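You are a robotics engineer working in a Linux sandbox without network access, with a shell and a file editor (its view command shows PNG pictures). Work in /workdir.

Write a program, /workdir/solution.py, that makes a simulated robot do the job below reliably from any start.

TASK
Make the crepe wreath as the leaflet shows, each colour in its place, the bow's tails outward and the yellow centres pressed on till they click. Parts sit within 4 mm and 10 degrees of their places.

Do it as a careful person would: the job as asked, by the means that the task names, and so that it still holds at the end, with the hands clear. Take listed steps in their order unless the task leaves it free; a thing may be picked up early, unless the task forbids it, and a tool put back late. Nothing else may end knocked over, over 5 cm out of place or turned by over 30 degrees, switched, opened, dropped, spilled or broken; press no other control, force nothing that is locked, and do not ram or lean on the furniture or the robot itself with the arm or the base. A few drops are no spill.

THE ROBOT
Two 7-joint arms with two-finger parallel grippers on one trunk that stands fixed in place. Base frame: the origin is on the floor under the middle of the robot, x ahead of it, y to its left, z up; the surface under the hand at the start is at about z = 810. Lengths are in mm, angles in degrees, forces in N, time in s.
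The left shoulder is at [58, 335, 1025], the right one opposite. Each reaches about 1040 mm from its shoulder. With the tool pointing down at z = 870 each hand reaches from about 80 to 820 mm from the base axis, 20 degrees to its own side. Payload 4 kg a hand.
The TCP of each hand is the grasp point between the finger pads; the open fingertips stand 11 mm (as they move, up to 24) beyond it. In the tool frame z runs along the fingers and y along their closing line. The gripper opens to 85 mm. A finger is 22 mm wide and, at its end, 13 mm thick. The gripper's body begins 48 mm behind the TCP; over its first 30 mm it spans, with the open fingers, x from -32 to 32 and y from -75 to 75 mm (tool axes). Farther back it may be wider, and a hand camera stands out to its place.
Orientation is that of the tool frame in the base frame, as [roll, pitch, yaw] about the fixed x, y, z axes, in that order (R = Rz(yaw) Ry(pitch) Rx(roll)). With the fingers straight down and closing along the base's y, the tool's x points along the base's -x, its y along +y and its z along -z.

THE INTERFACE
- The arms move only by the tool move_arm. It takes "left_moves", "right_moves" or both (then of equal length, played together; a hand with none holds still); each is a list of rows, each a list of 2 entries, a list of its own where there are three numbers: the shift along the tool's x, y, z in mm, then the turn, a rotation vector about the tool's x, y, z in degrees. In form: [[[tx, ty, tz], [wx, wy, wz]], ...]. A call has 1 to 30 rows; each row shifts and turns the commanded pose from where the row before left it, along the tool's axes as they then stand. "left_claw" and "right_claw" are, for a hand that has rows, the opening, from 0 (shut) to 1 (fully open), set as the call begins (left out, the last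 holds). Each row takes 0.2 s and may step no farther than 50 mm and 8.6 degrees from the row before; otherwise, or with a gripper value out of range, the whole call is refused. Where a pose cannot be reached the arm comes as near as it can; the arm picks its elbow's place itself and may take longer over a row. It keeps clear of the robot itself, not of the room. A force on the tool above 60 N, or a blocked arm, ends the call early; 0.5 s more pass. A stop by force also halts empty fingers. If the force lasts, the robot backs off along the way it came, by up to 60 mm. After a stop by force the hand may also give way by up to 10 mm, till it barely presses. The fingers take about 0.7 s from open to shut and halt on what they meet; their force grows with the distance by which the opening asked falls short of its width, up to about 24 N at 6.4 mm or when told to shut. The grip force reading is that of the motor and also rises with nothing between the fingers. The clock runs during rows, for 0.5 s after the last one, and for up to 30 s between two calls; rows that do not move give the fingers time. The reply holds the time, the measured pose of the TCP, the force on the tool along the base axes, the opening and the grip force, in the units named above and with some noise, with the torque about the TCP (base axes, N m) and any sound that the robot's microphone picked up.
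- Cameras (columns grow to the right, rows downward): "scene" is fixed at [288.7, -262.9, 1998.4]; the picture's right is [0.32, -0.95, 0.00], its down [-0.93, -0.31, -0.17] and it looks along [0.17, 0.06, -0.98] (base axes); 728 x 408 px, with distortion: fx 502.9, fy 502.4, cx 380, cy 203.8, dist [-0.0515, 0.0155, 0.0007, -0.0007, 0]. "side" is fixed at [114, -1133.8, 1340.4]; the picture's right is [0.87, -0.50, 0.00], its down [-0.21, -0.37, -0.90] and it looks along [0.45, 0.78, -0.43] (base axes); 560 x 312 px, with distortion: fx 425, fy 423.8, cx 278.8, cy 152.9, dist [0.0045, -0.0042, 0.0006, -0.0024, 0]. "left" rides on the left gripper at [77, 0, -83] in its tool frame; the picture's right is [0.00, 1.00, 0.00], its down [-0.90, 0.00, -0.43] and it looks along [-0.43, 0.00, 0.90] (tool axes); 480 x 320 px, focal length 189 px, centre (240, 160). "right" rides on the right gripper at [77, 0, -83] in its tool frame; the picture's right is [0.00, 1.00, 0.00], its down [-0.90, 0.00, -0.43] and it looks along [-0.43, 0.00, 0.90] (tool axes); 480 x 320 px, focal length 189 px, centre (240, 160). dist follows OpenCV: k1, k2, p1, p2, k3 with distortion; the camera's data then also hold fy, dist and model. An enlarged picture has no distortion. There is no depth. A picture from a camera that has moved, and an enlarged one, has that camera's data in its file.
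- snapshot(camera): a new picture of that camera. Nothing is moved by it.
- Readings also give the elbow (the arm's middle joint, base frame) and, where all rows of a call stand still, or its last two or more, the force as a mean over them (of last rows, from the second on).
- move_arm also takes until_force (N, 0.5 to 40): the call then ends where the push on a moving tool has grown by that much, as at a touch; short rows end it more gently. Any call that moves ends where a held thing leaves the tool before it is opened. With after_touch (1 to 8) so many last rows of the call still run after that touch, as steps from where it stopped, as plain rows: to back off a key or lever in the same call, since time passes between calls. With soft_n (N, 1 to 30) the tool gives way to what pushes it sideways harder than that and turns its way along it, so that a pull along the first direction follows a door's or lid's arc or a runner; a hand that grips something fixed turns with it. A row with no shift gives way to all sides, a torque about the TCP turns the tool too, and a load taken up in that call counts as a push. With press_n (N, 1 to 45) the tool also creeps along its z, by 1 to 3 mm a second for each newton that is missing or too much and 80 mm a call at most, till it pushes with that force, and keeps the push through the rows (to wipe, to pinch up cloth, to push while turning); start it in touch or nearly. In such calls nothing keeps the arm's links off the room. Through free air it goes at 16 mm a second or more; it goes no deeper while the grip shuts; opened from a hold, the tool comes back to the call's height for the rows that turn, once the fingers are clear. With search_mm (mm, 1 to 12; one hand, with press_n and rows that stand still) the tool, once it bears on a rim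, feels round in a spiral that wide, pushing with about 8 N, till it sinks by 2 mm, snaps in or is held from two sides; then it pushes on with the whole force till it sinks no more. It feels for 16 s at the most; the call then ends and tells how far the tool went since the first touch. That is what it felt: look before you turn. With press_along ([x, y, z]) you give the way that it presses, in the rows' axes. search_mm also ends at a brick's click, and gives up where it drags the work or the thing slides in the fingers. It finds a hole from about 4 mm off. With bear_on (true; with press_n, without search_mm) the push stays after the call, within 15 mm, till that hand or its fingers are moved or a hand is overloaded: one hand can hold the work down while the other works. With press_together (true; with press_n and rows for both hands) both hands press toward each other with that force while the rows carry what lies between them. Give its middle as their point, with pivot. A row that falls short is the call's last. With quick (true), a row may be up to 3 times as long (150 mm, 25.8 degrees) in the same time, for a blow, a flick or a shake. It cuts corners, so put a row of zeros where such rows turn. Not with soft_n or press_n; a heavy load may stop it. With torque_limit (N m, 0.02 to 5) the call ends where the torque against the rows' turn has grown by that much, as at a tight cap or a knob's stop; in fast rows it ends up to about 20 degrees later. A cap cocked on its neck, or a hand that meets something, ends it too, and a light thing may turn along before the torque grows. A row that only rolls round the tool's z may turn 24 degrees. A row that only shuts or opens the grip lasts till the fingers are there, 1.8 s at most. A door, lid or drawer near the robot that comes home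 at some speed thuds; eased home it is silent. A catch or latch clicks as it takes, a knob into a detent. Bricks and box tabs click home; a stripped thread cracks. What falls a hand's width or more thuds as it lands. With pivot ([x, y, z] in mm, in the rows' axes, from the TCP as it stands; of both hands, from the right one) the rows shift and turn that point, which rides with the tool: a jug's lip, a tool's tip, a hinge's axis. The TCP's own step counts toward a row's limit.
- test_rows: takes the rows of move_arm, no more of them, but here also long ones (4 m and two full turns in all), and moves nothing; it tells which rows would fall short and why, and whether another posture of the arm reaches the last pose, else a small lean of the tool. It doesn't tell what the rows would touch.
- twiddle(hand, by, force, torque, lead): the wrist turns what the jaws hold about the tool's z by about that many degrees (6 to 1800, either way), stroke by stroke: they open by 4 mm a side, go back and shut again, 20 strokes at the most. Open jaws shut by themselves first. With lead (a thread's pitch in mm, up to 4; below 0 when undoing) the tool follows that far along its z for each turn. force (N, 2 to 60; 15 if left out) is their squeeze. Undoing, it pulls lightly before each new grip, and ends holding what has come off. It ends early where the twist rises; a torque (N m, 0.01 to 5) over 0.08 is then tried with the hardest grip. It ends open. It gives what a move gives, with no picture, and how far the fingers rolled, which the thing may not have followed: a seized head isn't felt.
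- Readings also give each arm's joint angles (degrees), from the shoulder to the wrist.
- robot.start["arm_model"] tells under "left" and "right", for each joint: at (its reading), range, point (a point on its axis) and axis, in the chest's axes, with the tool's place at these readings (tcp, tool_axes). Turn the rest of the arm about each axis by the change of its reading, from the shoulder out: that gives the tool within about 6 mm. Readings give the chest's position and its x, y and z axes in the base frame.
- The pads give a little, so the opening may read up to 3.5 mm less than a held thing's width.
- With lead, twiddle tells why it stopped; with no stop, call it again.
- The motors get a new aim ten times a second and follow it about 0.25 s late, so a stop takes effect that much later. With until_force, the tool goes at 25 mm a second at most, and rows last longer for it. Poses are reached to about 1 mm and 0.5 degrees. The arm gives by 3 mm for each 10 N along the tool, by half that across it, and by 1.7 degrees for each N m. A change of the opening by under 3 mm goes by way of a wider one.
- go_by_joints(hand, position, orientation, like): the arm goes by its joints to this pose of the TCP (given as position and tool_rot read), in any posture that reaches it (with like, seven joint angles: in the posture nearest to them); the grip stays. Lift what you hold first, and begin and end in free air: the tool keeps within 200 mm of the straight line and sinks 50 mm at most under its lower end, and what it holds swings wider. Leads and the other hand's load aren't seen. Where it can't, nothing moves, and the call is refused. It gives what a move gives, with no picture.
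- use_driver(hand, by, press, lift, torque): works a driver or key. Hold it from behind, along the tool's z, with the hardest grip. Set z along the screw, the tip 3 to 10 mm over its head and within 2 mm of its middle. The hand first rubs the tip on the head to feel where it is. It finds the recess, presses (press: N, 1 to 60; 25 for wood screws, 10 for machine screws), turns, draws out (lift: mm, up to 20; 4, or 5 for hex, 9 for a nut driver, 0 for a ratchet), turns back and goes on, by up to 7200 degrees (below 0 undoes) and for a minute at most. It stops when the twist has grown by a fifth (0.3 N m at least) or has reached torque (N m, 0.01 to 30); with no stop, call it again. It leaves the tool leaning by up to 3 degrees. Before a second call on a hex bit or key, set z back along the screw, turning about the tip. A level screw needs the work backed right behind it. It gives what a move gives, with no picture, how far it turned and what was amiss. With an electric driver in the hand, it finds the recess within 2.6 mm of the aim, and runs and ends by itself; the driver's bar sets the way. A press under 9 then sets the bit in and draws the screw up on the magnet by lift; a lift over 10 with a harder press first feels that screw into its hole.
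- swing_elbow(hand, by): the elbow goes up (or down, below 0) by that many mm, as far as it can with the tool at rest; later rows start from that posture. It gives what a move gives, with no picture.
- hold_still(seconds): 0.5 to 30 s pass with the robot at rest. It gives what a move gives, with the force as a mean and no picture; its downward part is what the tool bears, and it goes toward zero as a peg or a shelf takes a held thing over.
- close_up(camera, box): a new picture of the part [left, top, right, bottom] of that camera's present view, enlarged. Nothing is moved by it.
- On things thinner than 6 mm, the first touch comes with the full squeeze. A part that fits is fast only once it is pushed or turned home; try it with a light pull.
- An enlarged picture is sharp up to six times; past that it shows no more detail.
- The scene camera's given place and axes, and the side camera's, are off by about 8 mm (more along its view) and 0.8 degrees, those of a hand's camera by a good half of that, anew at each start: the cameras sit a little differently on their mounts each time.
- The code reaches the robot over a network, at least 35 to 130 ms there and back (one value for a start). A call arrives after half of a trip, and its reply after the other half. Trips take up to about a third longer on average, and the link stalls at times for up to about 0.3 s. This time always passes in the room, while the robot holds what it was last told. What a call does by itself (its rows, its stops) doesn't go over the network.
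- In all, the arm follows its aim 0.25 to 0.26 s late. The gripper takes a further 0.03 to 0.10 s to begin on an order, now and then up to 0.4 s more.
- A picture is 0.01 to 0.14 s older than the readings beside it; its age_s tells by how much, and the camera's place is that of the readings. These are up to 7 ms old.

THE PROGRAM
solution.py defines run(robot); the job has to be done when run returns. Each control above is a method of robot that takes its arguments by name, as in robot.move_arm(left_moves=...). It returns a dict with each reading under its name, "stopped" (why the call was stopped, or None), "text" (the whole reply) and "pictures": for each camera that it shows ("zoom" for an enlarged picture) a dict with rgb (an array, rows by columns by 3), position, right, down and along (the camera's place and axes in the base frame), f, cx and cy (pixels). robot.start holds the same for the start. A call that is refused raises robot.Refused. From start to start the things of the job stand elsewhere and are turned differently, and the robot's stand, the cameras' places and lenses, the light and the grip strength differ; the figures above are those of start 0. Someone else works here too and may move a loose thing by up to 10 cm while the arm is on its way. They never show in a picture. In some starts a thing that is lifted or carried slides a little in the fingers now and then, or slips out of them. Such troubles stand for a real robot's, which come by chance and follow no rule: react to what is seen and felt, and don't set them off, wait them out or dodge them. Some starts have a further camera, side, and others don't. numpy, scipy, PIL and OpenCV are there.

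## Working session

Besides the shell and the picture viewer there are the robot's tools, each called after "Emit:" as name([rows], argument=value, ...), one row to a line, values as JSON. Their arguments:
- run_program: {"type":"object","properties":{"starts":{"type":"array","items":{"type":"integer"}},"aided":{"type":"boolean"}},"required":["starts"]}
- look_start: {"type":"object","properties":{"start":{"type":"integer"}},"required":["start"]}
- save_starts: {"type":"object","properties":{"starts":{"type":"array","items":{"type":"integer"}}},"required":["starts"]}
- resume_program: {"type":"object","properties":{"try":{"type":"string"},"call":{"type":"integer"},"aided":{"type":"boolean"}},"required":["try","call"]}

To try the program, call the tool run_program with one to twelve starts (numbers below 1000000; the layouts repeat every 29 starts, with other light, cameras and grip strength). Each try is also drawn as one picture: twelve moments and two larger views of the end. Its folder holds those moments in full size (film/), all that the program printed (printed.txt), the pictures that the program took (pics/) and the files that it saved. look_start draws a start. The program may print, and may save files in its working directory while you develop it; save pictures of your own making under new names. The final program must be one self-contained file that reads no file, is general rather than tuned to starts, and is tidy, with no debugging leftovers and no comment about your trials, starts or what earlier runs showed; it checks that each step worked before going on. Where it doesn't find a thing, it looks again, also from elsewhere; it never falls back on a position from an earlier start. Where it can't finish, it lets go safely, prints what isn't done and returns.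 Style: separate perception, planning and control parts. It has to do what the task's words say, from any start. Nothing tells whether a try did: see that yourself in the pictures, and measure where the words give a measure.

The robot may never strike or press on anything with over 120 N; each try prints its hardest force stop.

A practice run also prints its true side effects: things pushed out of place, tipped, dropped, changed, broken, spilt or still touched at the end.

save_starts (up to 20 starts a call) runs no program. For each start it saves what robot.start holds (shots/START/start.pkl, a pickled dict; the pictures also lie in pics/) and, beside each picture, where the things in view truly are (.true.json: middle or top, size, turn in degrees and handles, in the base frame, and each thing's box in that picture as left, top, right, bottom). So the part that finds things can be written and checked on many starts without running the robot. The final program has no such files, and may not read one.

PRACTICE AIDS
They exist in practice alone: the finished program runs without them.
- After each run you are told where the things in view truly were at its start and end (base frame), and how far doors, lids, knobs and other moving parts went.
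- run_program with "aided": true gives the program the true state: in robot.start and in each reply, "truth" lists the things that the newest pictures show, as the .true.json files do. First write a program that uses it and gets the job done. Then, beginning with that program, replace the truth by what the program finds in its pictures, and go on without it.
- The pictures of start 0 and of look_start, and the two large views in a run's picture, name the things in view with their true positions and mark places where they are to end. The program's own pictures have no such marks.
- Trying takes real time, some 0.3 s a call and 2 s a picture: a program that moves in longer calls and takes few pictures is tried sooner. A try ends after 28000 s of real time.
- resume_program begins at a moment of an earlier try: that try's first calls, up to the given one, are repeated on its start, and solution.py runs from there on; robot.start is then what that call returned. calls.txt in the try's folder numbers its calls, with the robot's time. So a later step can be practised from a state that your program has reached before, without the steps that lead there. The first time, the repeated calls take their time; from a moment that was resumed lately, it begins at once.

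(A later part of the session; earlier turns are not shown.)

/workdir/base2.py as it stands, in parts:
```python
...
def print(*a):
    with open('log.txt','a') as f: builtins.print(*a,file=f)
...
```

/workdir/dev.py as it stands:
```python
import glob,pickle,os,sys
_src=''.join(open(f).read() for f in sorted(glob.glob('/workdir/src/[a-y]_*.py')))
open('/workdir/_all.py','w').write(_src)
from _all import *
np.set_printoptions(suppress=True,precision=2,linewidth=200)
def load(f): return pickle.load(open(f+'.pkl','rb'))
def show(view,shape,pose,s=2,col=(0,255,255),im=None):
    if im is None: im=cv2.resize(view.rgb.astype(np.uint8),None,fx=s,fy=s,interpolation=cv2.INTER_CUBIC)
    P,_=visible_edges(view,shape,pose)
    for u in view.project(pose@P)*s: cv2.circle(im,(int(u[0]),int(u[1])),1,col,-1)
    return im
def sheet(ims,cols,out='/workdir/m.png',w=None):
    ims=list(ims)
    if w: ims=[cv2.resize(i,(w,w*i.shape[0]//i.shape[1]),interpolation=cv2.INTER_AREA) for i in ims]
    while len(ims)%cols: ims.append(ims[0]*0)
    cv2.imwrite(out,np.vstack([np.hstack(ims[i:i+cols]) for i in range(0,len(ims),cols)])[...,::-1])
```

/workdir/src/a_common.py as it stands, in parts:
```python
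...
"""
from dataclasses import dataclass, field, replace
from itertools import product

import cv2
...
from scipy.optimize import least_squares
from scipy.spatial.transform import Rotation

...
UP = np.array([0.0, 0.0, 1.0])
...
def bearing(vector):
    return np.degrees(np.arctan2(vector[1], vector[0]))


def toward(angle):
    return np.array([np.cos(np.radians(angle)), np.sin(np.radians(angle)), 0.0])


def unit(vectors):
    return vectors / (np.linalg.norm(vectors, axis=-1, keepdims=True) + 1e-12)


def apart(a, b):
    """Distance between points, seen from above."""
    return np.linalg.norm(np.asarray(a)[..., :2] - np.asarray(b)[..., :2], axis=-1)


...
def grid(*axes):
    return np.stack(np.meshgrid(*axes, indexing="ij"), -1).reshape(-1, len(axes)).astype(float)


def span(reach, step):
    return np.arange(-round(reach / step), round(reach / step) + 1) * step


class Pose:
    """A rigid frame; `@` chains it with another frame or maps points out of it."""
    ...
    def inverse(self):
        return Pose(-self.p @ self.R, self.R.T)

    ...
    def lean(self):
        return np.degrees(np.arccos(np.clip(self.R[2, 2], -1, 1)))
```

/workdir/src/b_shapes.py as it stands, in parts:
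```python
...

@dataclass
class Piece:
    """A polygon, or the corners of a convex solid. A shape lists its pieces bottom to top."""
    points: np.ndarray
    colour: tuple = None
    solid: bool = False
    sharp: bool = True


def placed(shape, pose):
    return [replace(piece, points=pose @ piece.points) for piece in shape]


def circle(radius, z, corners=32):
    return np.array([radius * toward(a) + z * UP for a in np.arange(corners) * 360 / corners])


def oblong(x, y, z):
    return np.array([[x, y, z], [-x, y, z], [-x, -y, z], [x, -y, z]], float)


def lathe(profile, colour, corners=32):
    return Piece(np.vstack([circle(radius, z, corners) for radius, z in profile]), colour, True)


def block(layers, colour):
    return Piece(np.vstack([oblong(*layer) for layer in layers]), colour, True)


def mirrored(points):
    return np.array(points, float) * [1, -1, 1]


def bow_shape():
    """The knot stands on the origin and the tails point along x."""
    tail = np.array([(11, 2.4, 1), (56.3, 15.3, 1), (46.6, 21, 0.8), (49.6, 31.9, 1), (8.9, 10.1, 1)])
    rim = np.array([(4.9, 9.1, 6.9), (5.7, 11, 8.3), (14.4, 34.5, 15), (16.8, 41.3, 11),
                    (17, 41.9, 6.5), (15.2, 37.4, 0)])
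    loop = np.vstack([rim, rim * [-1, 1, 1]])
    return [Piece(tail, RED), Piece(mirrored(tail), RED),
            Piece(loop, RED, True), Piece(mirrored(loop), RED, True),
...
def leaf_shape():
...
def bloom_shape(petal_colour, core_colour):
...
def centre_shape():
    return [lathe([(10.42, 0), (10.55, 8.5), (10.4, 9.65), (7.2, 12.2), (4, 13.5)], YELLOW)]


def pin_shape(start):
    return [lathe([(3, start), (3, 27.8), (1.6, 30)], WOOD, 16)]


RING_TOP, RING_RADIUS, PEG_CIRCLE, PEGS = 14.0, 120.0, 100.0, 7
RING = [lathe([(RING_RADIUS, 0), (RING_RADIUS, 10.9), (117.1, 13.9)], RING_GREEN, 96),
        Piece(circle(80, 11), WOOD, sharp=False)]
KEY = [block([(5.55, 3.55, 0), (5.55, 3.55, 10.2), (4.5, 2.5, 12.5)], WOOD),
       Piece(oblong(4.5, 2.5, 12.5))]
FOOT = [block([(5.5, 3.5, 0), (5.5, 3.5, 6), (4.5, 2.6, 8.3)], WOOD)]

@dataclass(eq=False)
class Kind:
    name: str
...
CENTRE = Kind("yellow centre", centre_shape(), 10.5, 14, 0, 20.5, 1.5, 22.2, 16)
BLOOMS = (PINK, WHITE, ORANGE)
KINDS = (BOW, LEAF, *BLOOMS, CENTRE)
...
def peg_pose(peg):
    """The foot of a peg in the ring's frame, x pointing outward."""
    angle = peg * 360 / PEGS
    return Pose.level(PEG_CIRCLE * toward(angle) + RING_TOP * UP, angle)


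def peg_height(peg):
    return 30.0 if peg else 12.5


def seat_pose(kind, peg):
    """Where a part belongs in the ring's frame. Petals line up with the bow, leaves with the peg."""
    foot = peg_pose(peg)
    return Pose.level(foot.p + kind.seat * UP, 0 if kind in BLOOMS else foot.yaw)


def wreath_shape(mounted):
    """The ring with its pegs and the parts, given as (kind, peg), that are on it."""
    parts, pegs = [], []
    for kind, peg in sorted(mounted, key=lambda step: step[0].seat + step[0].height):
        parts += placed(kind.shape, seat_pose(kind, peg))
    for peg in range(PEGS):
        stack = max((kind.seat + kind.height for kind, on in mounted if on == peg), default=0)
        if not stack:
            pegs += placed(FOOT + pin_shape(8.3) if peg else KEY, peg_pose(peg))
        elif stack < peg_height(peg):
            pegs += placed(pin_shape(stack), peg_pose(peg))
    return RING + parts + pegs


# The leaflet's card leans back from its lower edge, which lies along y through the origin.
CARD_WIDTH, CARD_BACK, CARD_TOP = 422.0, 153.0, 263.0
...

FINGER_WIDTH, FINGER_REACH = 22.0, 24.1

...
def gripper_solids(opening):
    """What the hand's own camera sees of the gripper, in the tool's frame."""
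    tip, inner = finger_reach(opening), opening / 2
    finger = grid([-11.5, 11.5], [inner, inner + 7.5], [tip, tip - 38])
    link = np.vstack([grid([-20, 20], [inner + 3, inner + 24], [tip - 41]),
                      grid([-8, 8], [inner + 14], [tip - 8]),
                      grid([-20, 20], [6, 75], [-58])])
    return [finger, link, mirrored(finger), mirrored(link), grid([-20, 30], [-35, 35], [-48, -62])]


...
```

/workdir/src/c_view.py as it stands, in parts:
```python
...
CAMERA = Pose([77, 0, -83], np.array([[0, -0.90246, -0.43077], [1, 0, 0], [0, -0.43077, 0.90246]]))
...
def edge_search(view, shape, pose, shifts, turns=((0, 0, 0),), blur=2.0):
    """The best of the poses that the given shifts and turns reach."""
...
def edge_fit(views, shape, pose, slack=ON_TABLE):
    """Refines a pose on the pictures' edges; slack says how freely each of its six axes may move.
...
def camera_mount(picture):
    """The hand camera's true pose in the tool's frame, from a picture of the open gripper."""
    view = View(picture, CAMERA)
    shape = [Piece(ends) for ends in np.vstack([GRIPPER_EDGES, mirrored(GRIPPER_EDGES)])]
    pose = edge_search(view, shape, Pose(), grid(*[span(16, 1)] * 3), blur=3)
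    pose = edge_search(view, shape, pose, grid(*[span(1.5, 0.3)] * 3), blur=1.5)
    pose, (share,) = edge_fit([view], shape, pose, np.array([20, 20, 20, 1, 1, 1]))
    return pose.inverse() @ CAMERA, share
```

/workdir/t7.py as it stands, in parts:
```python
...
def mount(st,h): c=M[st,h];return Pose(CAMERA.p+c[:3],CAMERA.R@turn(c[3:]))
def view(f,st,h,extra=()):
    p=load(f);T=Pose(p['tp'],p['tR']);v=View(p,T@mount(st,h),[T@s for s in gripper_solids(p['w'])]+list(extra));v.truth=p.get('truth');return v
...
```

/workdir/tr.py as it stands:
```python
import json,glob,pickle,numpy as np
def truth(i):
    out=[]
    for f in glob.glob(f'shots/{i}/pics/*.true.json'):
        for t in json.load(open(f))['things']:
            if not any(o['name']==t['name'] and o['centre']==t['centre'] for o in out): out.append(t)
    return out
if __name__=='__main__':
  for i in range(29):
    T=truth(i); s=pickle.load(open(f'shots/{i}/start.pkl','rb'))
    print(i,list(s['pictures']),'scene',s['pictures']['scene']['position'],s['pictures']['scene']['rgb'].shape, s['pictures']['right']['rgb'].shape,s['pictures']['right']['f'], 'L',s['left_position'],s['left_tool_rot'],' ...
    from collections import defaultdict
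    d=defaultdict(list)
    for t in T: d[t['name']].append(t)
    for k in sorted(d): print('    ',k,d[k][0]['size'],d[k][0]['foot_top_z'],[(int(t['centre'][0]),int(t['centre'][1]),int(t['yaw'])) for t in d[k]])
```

Emit:
run_program(starts=[0,9,13], aided=true)

```text
start 0: the program ran to its end; ended at 120 s after 43 calls; force stops 0; side effects: none; picture: runs/010_start0/film.png
truly, at the start (base frame, mm): wreath ring middle [544.0, -205.0, 832.0], turned -92.0 degrees; leaf pair middle [280.0, -340.0, 814.0], turned 81.0 degrees; pink crepe bloom middle [511.0, 8.0, 816.0], turned -102.0 degrees; leaf pair middle [450.0, -421.0, 814.0], turned -138.0 degrees; white crepe bloom middle [511.0, 144.0, 816.0], turned -83.0 degrees; leaf pair middle [719.0, -736.0, 814.0], turned -5.0 degrees; orange crepe bloom middle [666.0, 148.0, 816.0], turned -82.0 degrees; leaf pair middle [657.0, -570.0, 814.0], turned -53.0 degrees; pink crepe bloom middle [582.0, 239.0, 816.0], turned 3.0 degrees; leaf pair middle [811.0, -496.0, 814.0], turned 117.0 degrees; white crepe bloom middle [634.0, 45.0, 816.0], turned -4.0 degrees; leaf pair middle [537.0, -556.0, 814.0], turned -111.0 degrees; orange crepe bloom middle [357.0, -77.0, 816.0], turned 90.0 degrees; crepe bow middle [580.0, -425.0, 820.0], turned -173.0 degrees; small flower centre middle [311.0, 188.0, 817.0], turned -7.0 degrees; small flower centre middle [374.0, 88.0, 817.0], turned -105.0 degrees
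truly, at the end (base frame, mm): wreath ring middle [544.0, -205.0, 832.0], turned -92.0 degrees; leaf pair middle [280.0, -340.0, 814.0], turned 81.0 degrees; pink crepe bloom middle [511.0, 8.0, 816.0], turned -102.0 degrees; leaf pair middle [450.0, -421.0, 814.0], turned -138.0 degrees; white crepe bloom middle [511.0, 144.0, 816.0], turned -83.0 degrees; leaf pair middle [719.0, -736.0, 814.0], turned -5.0 degrees; orange crepe bloom middle [666.0, 148.0, 816.0], turned -82.0 degrees; leaf pair middle [657.0, -570.0, 814.0], turned -53.0 degrees; pink crepe bloom middle [582.0, 239.0, 816.0], turned 3.0 degrees; leaf pair middle [811.0, -496.0, 814.0], turned 117.0 degrees; white crepe bloom middle [634.0, 45.0, 816.0], turned -4.0 degrees; leaf pair middle [537.0, -556.0, 814.0], turned -111.0 degrees; orange crepe bloom middle [357.0, -77.0, 816.0], turned 90.0 degrees; crepe bow middle [580.0, -425.0, 820.0], turned -173.0 degrees; small flower centre middle [311.0, 188.0, 817.0], turned -7.0 degrees; small flower centre middle [374.0, 88.0, 817.0], turned -105.0 degrees

start 9: the program ran to its end; ended at 136 s after 91 calls; force stops 0; side effects: none; picture: runs/010_start9/film.png
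truly, at the start (base frame, mm): wreath ring middle [558.0, -150.0, 832.0], turned -90.0 degrees; leaf pair middle [595.0, -301.0, 814.0], turned 179.0 degrees; pink crepe bloom middle [477.0, 72.0, 816.0], turned 58.0 degrees; leaf pair middle [504.0, -503.0, 814.0], turned -105.0 degrees; white crepe bloom middle [362.0, -85.0, 816.0], turned -122.0 degrees; leaf pair middle [585.0, -433.0, 814.0], turned -103.0 degrees; orange crepe bloom middle [684.0, 275.0, 816.0], turned 35.0 degrees; leaf pair middle [361.0, -527.0, 814.0], turned 164.0 degrees; pink crepe bloom middle [547.0, 231.0, 816.0], turned -18.0 degrees; leaf pair middle [551.0, -615.0, 814.0], turned 23.0 degrees; white crepe bloom middle [602.0, 88.0, 816.0], turned 177.0 degrees; leaf pair middle [378.0, -411.0, 814.0], turned -83.0 degrees; orange crepe bloom middle [287.0, 162.0, 816.0], turned -65.0 degrees; crepe bow middle [720.0, -476.0, 820.0], turned -102.0 degrees; small flower centre middle [431.0, 221.0, 817.0], turned -66.0 degrees; small flower centre middle [278.0, 66.0, 817.0], turned -113.0 degrees
truly, at the end (base frame, mm): wreath ring middle [558.0, -150.0, 832.0], turned -90.0 degrees; leaf pair middle [595.0, -301.0, 814.0], turned 179.0 degrees; pink crepe bloom middle [477.0, 72.0, 816.0], turned 58.0 degrees; leaf pair middle [504.0, -503.0, 814.0], turned -105.0 degrees; white crepe bloom middle [362.0, -85.0, 816.0], turned -122.0 degrees; leaf pair middle [585.0, -431.0, 814.0], turned -103.0 degrees; orange crepe bloom middle [684.0, 275.0, 816.0], turned 35.0 degrees; leaf pair middle [361.0, -527.0, 814.0], turned 164.0 degrees; pink crepe bloom middle [547.0, 231.0, 816.0], turned -18.0 degrees; leaf pair middle [551.0, -615.0, 814.0], turned 23.0 degrees; white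 crepe bloom middle [602.0, 88.0, 816.0], turned 177.0 degrees; leaf pair middle [378.0, -411.0, 814.0], turned -83.0 degrees; orange crepe bloom middle [287.0, 162.0, 816.0], turned -65.0 degrees; crepe bow middle [718.0, -475.0, 820.0], turned -102.0 degrees; small flower centre middle [431.0, 221.0, 817.0], turned -66.0 degrees; small flower centre middle [278.0, 66.0, 817.0], turned -113.0 degrees

start 13: the program ran to its end; ended at 149 s after 93 calls; force stops 1, the hardest at 92 N; side effects: none; picture: runs/010_start13/film.png
truly, at the start (base frame, mm): wreath ring middle [598.0, -246.0, 832.0], turned -88.0 degrees; leaf pair middle [539.0, -569.0, 814.0], turned 94.0 degrees; pink crepe bloom middle [553.0, -51.0, 816.0], turned 103.0 degrees; leaf pair middle [670.0, -536.0, 814.0], turned -141.0 degrees; white crepe bloom middle [638.0, 266.0, 816.0], turned 51.0 degrees; leaf pair middle [713.0, -685.0, 814.0], turned -62.0 degrees; orange crepe bloom middle [364.0, -43.0, 816.0], turned 135.0 degrees; leaf pair middle [400.0, -536.0, 814.0], turned 169.0 degrees; pink crepe bloom middle [658.0, 97.0, 816.0], turned 80.0 degrees; leaf pair middle [304.0, -646.0, 814.0], turned 85.0 degrees; white crepe bloom middle [661.0, -17.0, 816.0], turned -20.0 degrees; leaf pair middle [538.0, -693.0, 814.0], turned -133.0 degrees; orange crepe bloom middle [423.0, -145.0, 816.0], turned 89.0 degrees; crepe bow middle [802.0, -526.0, 820.0], turned 99.0 degrees; small flower centre middle [460.0, -67.0, 817.0], turned -89.0 degrees; small flower centre middle [497.0, 35.0, 817.0], turned -64.0 degrees
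truly, at the end (base frame, mm): wreath ring middle [598.0, -246.0, 832.0], turned -88.0 degrees; leaf pair middle [539.0, -569.0, 814.0], turned 94.0 degrees; pink crepe bloom middle [553.0, -51.0, 816.0], turned 103.0 degrees; leaf pair middle [672.0, -534.0, 814.0], turned -141.0 degrees; white crepe bloom middle [638.0, 266.0, 816.0], turned 51.0 degrees; leaf pair middle [713.0, -685.0, 814.0], turned -62.0 degrees; orange crepe bloom middle [364.0, -43.0, 816.0], turned 135.0 degrees; leaf pair middle [400.0, -536.0, 814.0], turned 169.0 degrees; pink crepe bloom middle [658.0, 97.0, 816.0], turned 80.0 degrees; leaf pair middle [304.0, -646.0, 814.0], turned 85.0 degrees; white crepe bloom middle [661.0, -17.0, 816.0], turned -20.0 degrees; leaf pair middle [538.0, -693.0, 814.0], turned -133.0 degrees; orange crepe bloom middle [423.0, -145.0, 816.0], turned 89.0 degrees; crepe bow middle [802.0, -535.0, 820.0], turned 116.0 degrees; small flower centre middle [460.0, -67.0, 817.0], turned -89.0 degrees; small flower centre middle [497.0, 35.0, 817.0], turned -64.0 degrees
```

```bash
cd /workdir; cat runs/010_start*/j.txt; grep -n -A7 'bow90t' runs/010_start13/log.txt | cut -c1-330; python - <<'E'
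from dev import *
ims=[cv2.imread(f'runs/010_start{st}/{n}_d.png')[...,::-1] for st in (9,13) for n in ('leaf90','leaf45','leaf90t','bow0','bow0t','bow90t')]
sheet(ims,6,w=280)
E
```

```text
home 520 0 0 miss 3 rot 0 [-17  34  15  82  -9  65   8] elb 1368 t 11.6 
far 700 0 55 miss 6 rot 2 [-24  68   7  35 -18  23  13] elb 1179 t 2.8 
hover 620 0 55 miss 6 rot 0 [-26  56   1  63 -17   6  17] elb 1264 t 1.3 
near 400 0 55 miss 2 rot 0 [-37  35 -15 114 -12 -24  18] elb 1365 t 1.8 
swing 400 -20 55 miss 2 rot 0 [-25  34   2 114 -35 -26  21] elb 1372 t 1.6 
up 500 -60 0 miss 2 rot 0 [ 13  49  75  87 -47  80 -20] elb 1299 t 3.3 
home 520 0 0 miss 2 rot 0 [  6  44  60  82 -39  76  32] elb 1319 t 2.4 
far 700 8 55 miss 11 rot 3 [-16  70  41  37 -76  36  47] elb 1164 t 2.8 
hover 620 8 55 miss 11 rot 0 [-18  58  19  61 -74  18  67] elb 1249 t 1.3 
near 400 8 55 miss 2 rot 0 [-62  49 -56 113 -40 -34  68] elb 1304 t 3.0 
swing 400 -28 55 miss 1 rot 0 [-59  46 -51 113 -58 -56  56] elb 1319 t 1.8 
up 500 -60 0 miss 3 rot 0 [ -60   50  -70   84 -132  -79   83] elb 1296 t 2.5 
home 520 0 0 miss 2 rot 0 [ -60   58  -80   79 -123  -87  139] elb 1251 t 2.4 
far 700 -20 55 miss 1 rot 0 [-37  77 -60  32 -79 -45 125] elb 1125 t 3.1 
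hover 620 -20 55 miss 2 rot 0 [-47  68 -58  62 -69 -48 101] elb 1186 t 1.5 
near 400 -20 55 miss 2 rot 0 [-64  53 -63 113 -54 -59  67] elb 1281 t 1.8 
swing 400 0 55 miss 1 rot 0 [-66  54 -64 113 -48 -45  76] elb 1275 t 1.4 
up 500 -60 0 miss 1 rot 0 [ -61   51  -70   84 -132  -79   83] elb 1294 t 3.1 
home 520 0 0 miss 1 rot 0 [ -60   59  -80   80 -122  -87  139] elb 1248 t 2.4 
far 700 40 55 miss 87 rot 15 [ -46   83 -100   56  -87  -59  175] elb 1081 t 2.9 
hover 620 40 55 miss 7 rot 15 [-42  82 -98  54 -87 -58 173] elb 1084 t 1.1 
near 400 40 55 miss 53 rot 15 [ -56   72 -100  102  -78  -64  131] elb 1159 t 1.9 
swing 400 -60 55 miss 97 rot 15 [ -59   45  -64  110  -89 -100   56] elb 1326 t 3.4 
up 500 -60 0 miss 40 rot 15 [ -53   64  -76   71 -121  -98   73] elb 1213 t 2.2 
home 520 0 0 miss 10 rot 15 [ -50   65  -80   64 -119 -104  133] elb 1209 t 2.4 
a 400 40 40 miss 29 rot 15 [-61  69 -92 100 -95 -65 144] elb 1183 t 2.4 
b 400 -40 40 miss 48 rot 15 [-60  50 -75 100 -94 -91  77] elb 1300 t 2.9 
c 400 90 40 miss 47 rot 18 [ -45  105 -142  103  -91 -111  175] elb 917 t 4.7 
d 600 -160 0 miss 58 rot 19 [ -45   55  -53   58 -137  -95  -17] elb 1269 t 7.8 
e 690 160 0 miss 69 rot 149 [ -36   77  -99   28  -85 -118  175] elb 1126 t 6.6 
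home 520 0 0 miss 141 rot 33 [ -25   76  -94    2  -81 -114  149] elb 1133 t 2.5 
inner 280 0 0 miss 231 rot 33 [ -19   62  -81   71 -127 -100   97] elb 1232 t 3.4 
inner 250 0 0 miss 146 rot 33 [ -32   44  -99  113 -147  -84   71] elb 1334 t 2.0 
inner 230 0 0 miss 82 rot 33 [ -60   50 -117  132 -147  -84   73] elb 1298 t 1.6 
inner 210 0 0 miss 37 rot 33 [ -64   58 -111  129 -138  -90   80] elb 1256 t 1.2 
inner 190 0 0 miss 18 rot 33 [ -57   56 -108  127 -138  -88   77] elb 1263 t 1.1 
inner 250 150 0 miss 23 rot 60 [ -43   83 -128  123 -132 -118  176] elb 1082 t 3.8 
inner 250 -150 0 miss 23 rot 60 [ -42   17  -48  119 -165  -62  -44] elb 1429 t 9.0 
home 520 0 0 miss 258 rot 60 [ -60   57  -74   83 -126  -92  106] elb 1256 t 4.7 
leaf90 psi -33 touch 2.7
   w 19.9 [0.2, 0.2, -1.0] [([670.0, -536.0, 874.0], 0)]
leaf45 psi 12 touch -0.7
   w 20.0 [0.3, 1.1, 2.9] [([672.0, -532.0, 872.0], 0)]
leaf90t psi -33 touch 2.8
   w 20.1 [-0.4, 0.1, 3.2] [([674.0, -535.0, 874.0], 0)]
bow0 psi -65 touch 73.2
   w 0.2 [0.7, 0.3, -0.8] []
bow0t psi -65 touch 107.6
   w 0.4 [-9.9, 1.7, 7.2] []
bow90t psi 25 touch 9.3
   w 0.2 [0.4, -0.6, 2.3] []
leaf90 psi -2 touch 2.7
   w 20.0 [0.3, 0.6, 0.2] [([586.0, -433.0, 875.0], 0)]
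leaf45 psi 43 touch -0.4
   w 20.1 [0.0, -0.5, 1.0] [([585.0, -431.0, 875.0], 0)]
leaf90t psi -3 touch 2.8
   w 20.0 [0.3, 0.0, -0.3] [([586.0, -433.0, 874.0], 0)]
bow0 psi 88 touch 11.6
   w 17.7 [0.8, -0.3, -0.9] [([719.0, -476.0, 881.0], 0)]
bow0t psi 88 touch 11.7
   w 17.8 [0.3, -0.9, 0.0] [([720.0, -477.0, 881.0], 0)]
bow90t psi -2 touch -1.1
   w 22.1 [0.0, 0.3, 3.1] [([720.0, -475.0, 879.0], 0)]
53:bow90t r [ 789.9 -470.5  947.9] 9 30 err [39.22 83.47 24.93] [-0.82 -6.48 22.87] F [-0.5, -0.6, 0.1] T [0.03, 0.03, -0.01] w 35.9 0.1 None 128.4 {'stops so far': '1, the hardest at 92 N'}
54- r [ 839.7 -534.3  864.2] 9 30 err [39.63 11.85  2.83] [-0.82 -6.48 22.87] F [-0.1, 0.6, -1.1] T [0.01, 0.0, -0.01] w 35.9 0.1 None 130.6 {'stops so far': '1, the hardest at 92 N'}
55-down r [ 822.9 -549.6  846.2] 9 30 err [22.83 -3.45 10.83] [-0.74 -6.45 22.92] F [0.4, 0.6, -0.8] T [-0.01, -0.02, 0.0] w 35.9 0.2 stopped in row 17 (right hand): the force on the tool changed by as much as was asked; the commanded pose now lies on the row's line, as far along as the tool got 134.7 {'stops so far': '1, the ha
56- r [ 822.5 -548.8  845.7] 9 30 err [-0.4  0.8 -0.5] [-0.78 -6.58 22.86] F [-0.4, -0.1, 0.6] T [-0.03, -0.02, 0.02] w 35.9 0.0 None 136.5 {'stops so far': '1, the hardest at 92 N'}
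57-grip r [ 822.6 -549.2  846.8] 9 30 err [-0.3  0.4  0.6] [-0.78 -6.58 22.86] F [0.4, -0.6, 2.3] T [0.0, -0.02, -0.01] w 0.2 19.7 None 138.5 {'stops so far': '1, the hardest at 92 N'}
58-lift r [ 815.1 -548.8  903.8] 9 30 err [-7.8  0.8 -2.4] [-0.7  -6.54 22.82] F [0.2, -0.6, 0.3] T [0.01, 0.01, -0.02] w 0.2 19.8 None 140.2 {'stops so far': '1, the hardest at 92 N'}
59- r [ 830.1 -546.2  849. ] 9 30 err [7.5 3.  2.2] [-0.67 -6.64 22.81] F [0.8, -0.2, 1.6] T [0.0, -0.01, -0.04] w 0.2 19.5 None 145.1 {'stops so far': '1, the hardest at 92 N'}
60- r [ 829.9 -546.1  847.1] 9 30 err [-0.2  0.1 -1.9] [-0.7  -6.54 22.82] F [0.1, -0.1, -0.3] T [0.01, -0.01, 0.01] w 35.9 0.1 None 146.7 {'stops so far': '1, the hardest at 92 N'}
```

View /workdir/m.png

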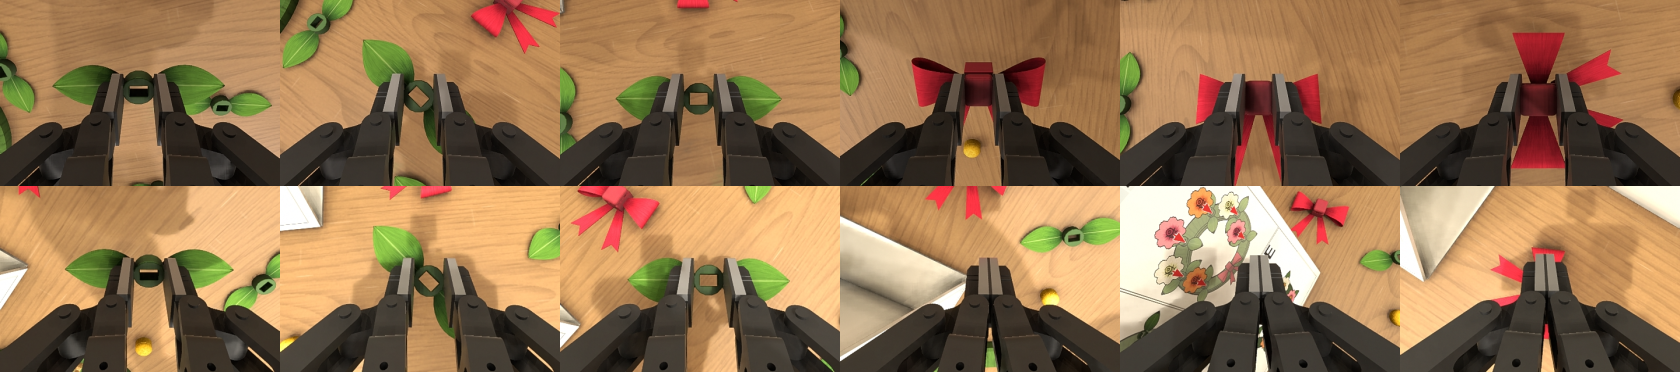

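```bash
cd /workdir; df -h . | tail -1; python - <<'E'
import re
s=open('src/a_common.py').read()
s=s.replace("from dataclasses import dataclass, field, replace\nfrom itertools import product\n","from dataclasses import dataclass, field, replace\n")
s=s.replace("from scipy.spatial.transform import Rotation","from scipy.spatial import ConvexHull, cKDTree\nfrom scipy.spatial.transform import Rotation")
s=s.replace("""    return np.degrees(np.arctan2(vector[1], vector[0]))""","""    return np.degrees(np.arctan2(vector[..., 1], vector[..., 0]))""")
s=s.replace("""    return np.array([np.cos(np.radians(angle)), np.sin(np.radians(angle)), 0.0])""","""    angle = np.radians(angle)
    return np.stack([np.cos(angle), np.sin(angle), np.zeros_like(angle)], -1)""")
s=s.replace('''def apart(a, b):''','''def angle_between(a, b):
    return np.degrees(np.arccos(np.clip((unit(a) * unit(b)).sum(-1), -1, 1)))


def apart(a, b):''')
s=s.replace("return np.degrees(np.arccos(np.clip(self.R[2, 2], -1, 1)))","return angle_between(self.R[:, 2], UP)")
s=s.rstrip()+'''


# A stance is a tool pose with a level closing line, as (x, y, z, heading, tilt): the camera's
# side faces the heading, and the fingers swing that way from straight down by the tilt.

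def tool_axes(stances):
    ahead, tilt = toward(stances[..., 3]), np.radians(stances[..., 4:])
    x, z = ahead * np.cos(tilt) + UP * np.sin(tilt), ahead * np.sin(tilt) - UP * np.cos(tilt)
    return np.stack([x, np.cross(z, x), z], -1)


def pose_of(stance):
    return Pose(stance[:3], tool_axes(stance))


def stance_of(pose):
    heading, fingers = bearing(pose.R[:, 1]) + 90, pose.R[:, 2]
    return np.r_[pose.p, heading, np.degrees(np.arctan2(fingers @ toward(heading), -fingers[2]))]


def moved(stances, by):
    return np.concatenate([stances[..., :3] + by, stances[..., 3:]], -1)


def on_frames(frames, stances):
    """Stances given in a level frame, placed on each of the frames."""
    return np.array([np.c_[frame @ stances[:, :3], stances[:, 3] + frame.yaw, stances[:, 4]]
                     for frame in frames])


'''
open('src/a_common.py','w').write(s)

s=open('src/b_shapes.py').read()
a=s.index('@dataclass(eq=False)\nclass Kind');b=s.index('BLOOMS = (PINK')
s=s[:a]+'''@dataclass
class Grip:
    heading: float      # of the hand, in the part's frame
    tip_height: float   # of the fingertips over the part's base
    width: float

    @property
    def opening(self):
        return self.width + 11


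@dataclass(eq=False)
class Kind:
    name: str
    shape: list
    grips: list
    radius: float       # of its whole outline
    height: float
    symmetry: int       # the turn after which it looks the same
    seat: float         # the height of its base over the ring's top, once it is on
    press: float = 8.0  # the force that brings it home

    @property
    def turns(self):
        return np.arange(0, self.symmetry, 15) if self.symmetry > 45 else [0]


def bloom(colour, petal_colour, core_colour):
    return Kind(f"{colour} bloom", bloom_shape(petal_colour, core_colour),
                [Grip(heading, 6.4, 15.6) for heading in HEADINGS], 35, 12.5, 45, 9)


HEADINGS = np.arange(0, 360, 15)
BOW = Kind("bow", bow_shape(), [Grip(90, 4, 22.2), Grip(270, 4, 22.2), Grip(0, 11.8, 17.8),
                                Grip(180, 11.8, 17.8)], 59, 19.3, 360, 0)
LEAF = Kind("leaf pair", leaf_shape(), [Grip(heading, 2.6 if heading % 180 else 1.2, 20.1)
                                        for heading in HEADINGS], 57, 8.8, 180, 0)
WHITE = bloom("white", (0.37, 0.6, 0.92), (0.2, 0.42, 0.55))
PINK = bloom("pink", (0.36, 0.26, 0.68), (0.05, -0.42, 0.15))
ORANGE = bloom("orange", (0.37, 0.26, 0.15), (0.16, -0.24, -0.36))
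CENTRE = Kind("yellow centre", centre_shape(), [Grip(heading, 1.5, 20.5) for heading in HEADINGS],
              10.5, 13.5, 15, 22.2, press=16)
'''+s[b:]
a=s.index('def wreath_shape');b=s.index("# The leaflet's card")
s=s[:a]+'''def stack_shape(mounted, peg):
    """A peg with the mounted parts that are on it, in the peg's frame."""
    kinds = [kind for kind, on in mounted if on == peg]
    if not kinds:
        return FOOT + pin_shape(8.3) if peg else KEY
    shape, top = [], kinds[-1].seat + kinds[-1].height
    for kind in kinds:
        shape += placed(kind.shape, peg_pose(peg).inverse() @ seat_pose(kind, peg))
    return shape + (pin_shape(top) if top < peg_height(peg) else [])


def wreath_shape(mounted):
    """The ring with its pegs and the parts, given as (kind, peg), that are on it."""
    return RING + [piece for peg in range(PEGS)
                   for piece in placed(stack_shape(mounted, peg), peg_pose(peg))]


def filled(shape):
    """Points spread through a shape's pieces."""
    points = []
    for piece in shape:
        rim = np.vstack([piece.points, (piece.points + np.roll(piece.points, 1, 0)) / 2])
        points += [rim * share + rim.mean(0) * (1 - share) for share in (1, 0.75, 0.5, 0.25)]
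    return np.vstack(points)


'''+s[b:]
s=s.replace('''KEY = [block''','''RING_SEGMENTS = [np.array([radius * toward(start + angle) + z * UP for radius in (80, RING_RADIUS)
                           for angle in (0, 7.5, 15) for z in (0, RING_TOP)])
                 for start in range(0, 360, 15)]
KEY = [block''')
s=s.replace('FINGER_WIDTH, FINGER_REACH = 22.0, 24.1','FINGER_WIDTH, FINGER_REACH, FULLY_OPEN = 22.0, 24.1, 85.0')
s=s.replace('''    link = np.vstack([grid([-20, 20], [inner + 3, inner + 24], [tip - 41]),
                      grid([-8, 8], [inner + 14], [tip - 8]),
                      grid([-20, 20], [6, 75], [-58])])
    return [finger, link, mirrored(finger), mirrored(link), grid([-20, 30], [-35, 35], [-48, -62])]''','''    link = np.vstack([grid([-8, 8], [inner + 14], [tip - 8]),
                      grid([-14, 14], [inner + 7, inner + 24], [tip - 36]),
                      grid([-14, 14], [inner / 3 + 44], [-52])])
    strut = np.vstack([grid([-19, 19], [inner + 3, inner + 17], [tip - 42]),
                       grid([-19, 19], [8, 22], [-60])])
    side = [finger, link, strut]
    return side + [mirrored(solid) for solid in side] + [grid([-20, 17], [-35, 35], [-48, -62])]''')
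open('src/b_shapes.py','w').write(s)

s=open('src/c_view.py').read()
a=s.index('    pose = edge_search(view, shape, Pose(), grid(*[span(16');b=s.index('    return pose.inverse() @ CAMERA')
s=s[:a]+'''    fits = []
    for depth in span(14, 2):
        pose = edge_search(view, shape, Pose(), grid(span(14, 1), span(14, 1), [depth]), blur=3)
        pose = edge_search(view, shape, pose, grid(*[span(1.2, 0.3)] * 3), blur=1.5)
        fits.append(edge_fit([view], shape, pose, np.array([20, 20, 20, 1, 1, 1])))
    pose, (share,) = max(fits, key=lambda fit: fit[1])
'''+s[b:]
open('src/c_view.py','w').write(s)
E
python - <<'E'
from dev import *
from t7 import mount,view
import time
for d in sorted(glob.glob('runs/009_start*')):
  st=int(d.split('start')[1]);o=[]
  for h in ('left','right'):
    t=time.time();m,s=camera_mount(load(f'{d}/{h}_fc'));P=np.array([10,0,90.]);e=(m@(mount(st,h).inverse()@P))-P
    o.append(f'{e} {s:.2f}')
  print(st,*o,'%.1f'%(time.time()-t))
ims=[]
for f,st in (('runs/008_start9/leaf_e',9),('runs/008_start9/bloom_e',9),('runs/009_start9/right_sur0',9),('runs/008_start17/bow_e',17)):
    v=view(f,st,'right');ims.append(np.clip(v.rgb+(1-v.open[...,None])*np.array([0,0,110]),0,255).astype(np.uint8))
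sheet(ims,2)
E
```

```text
/dev/vda        252G  2.4G   79G   3% /
0 [-0.09  0.   -0.01] 0.95 [0.01 0.   0.  ] 0.98 2.8
14 [ 0.03 -0.01  0.  ] 1.00 [ 0.14 -0.06 -0.07] 0.99 3.0
15 [-0.07 -0.   -0.02] 0.97 [-0.11 -0.02 -0.03] 0.99 3.3
17 [-0.04  0.01 -0.  ] 0.97 [ 0.    0.01 -0.01] 0.97 2.7
21 [-0.08  0.01 -0.01] 0.98 [-0.01 -0.01  0.  ] 0.98 2.4
24 [-0.13 -0.   -0.02] 0.96 [-0.03  0.   -0.01] 0.98 2.5
26 [-0.02 -0.01 -0.01] 0.95 [-0.21  0.03 -0.07] 0.97 2.4
3 [ 0.02 -0.   -0.  ] 0.97 [ 0.04 -0.01  0.  ] 0.97 2.1
8 [-0.06  0.   -0.01] 0.98 [-0.12 -0.02 -0.01] 0.99 2.2
9 [0.01 0.   0.  ] 0.98 [ 0.05 -0.01  0.  ] 0.96 2.1
```

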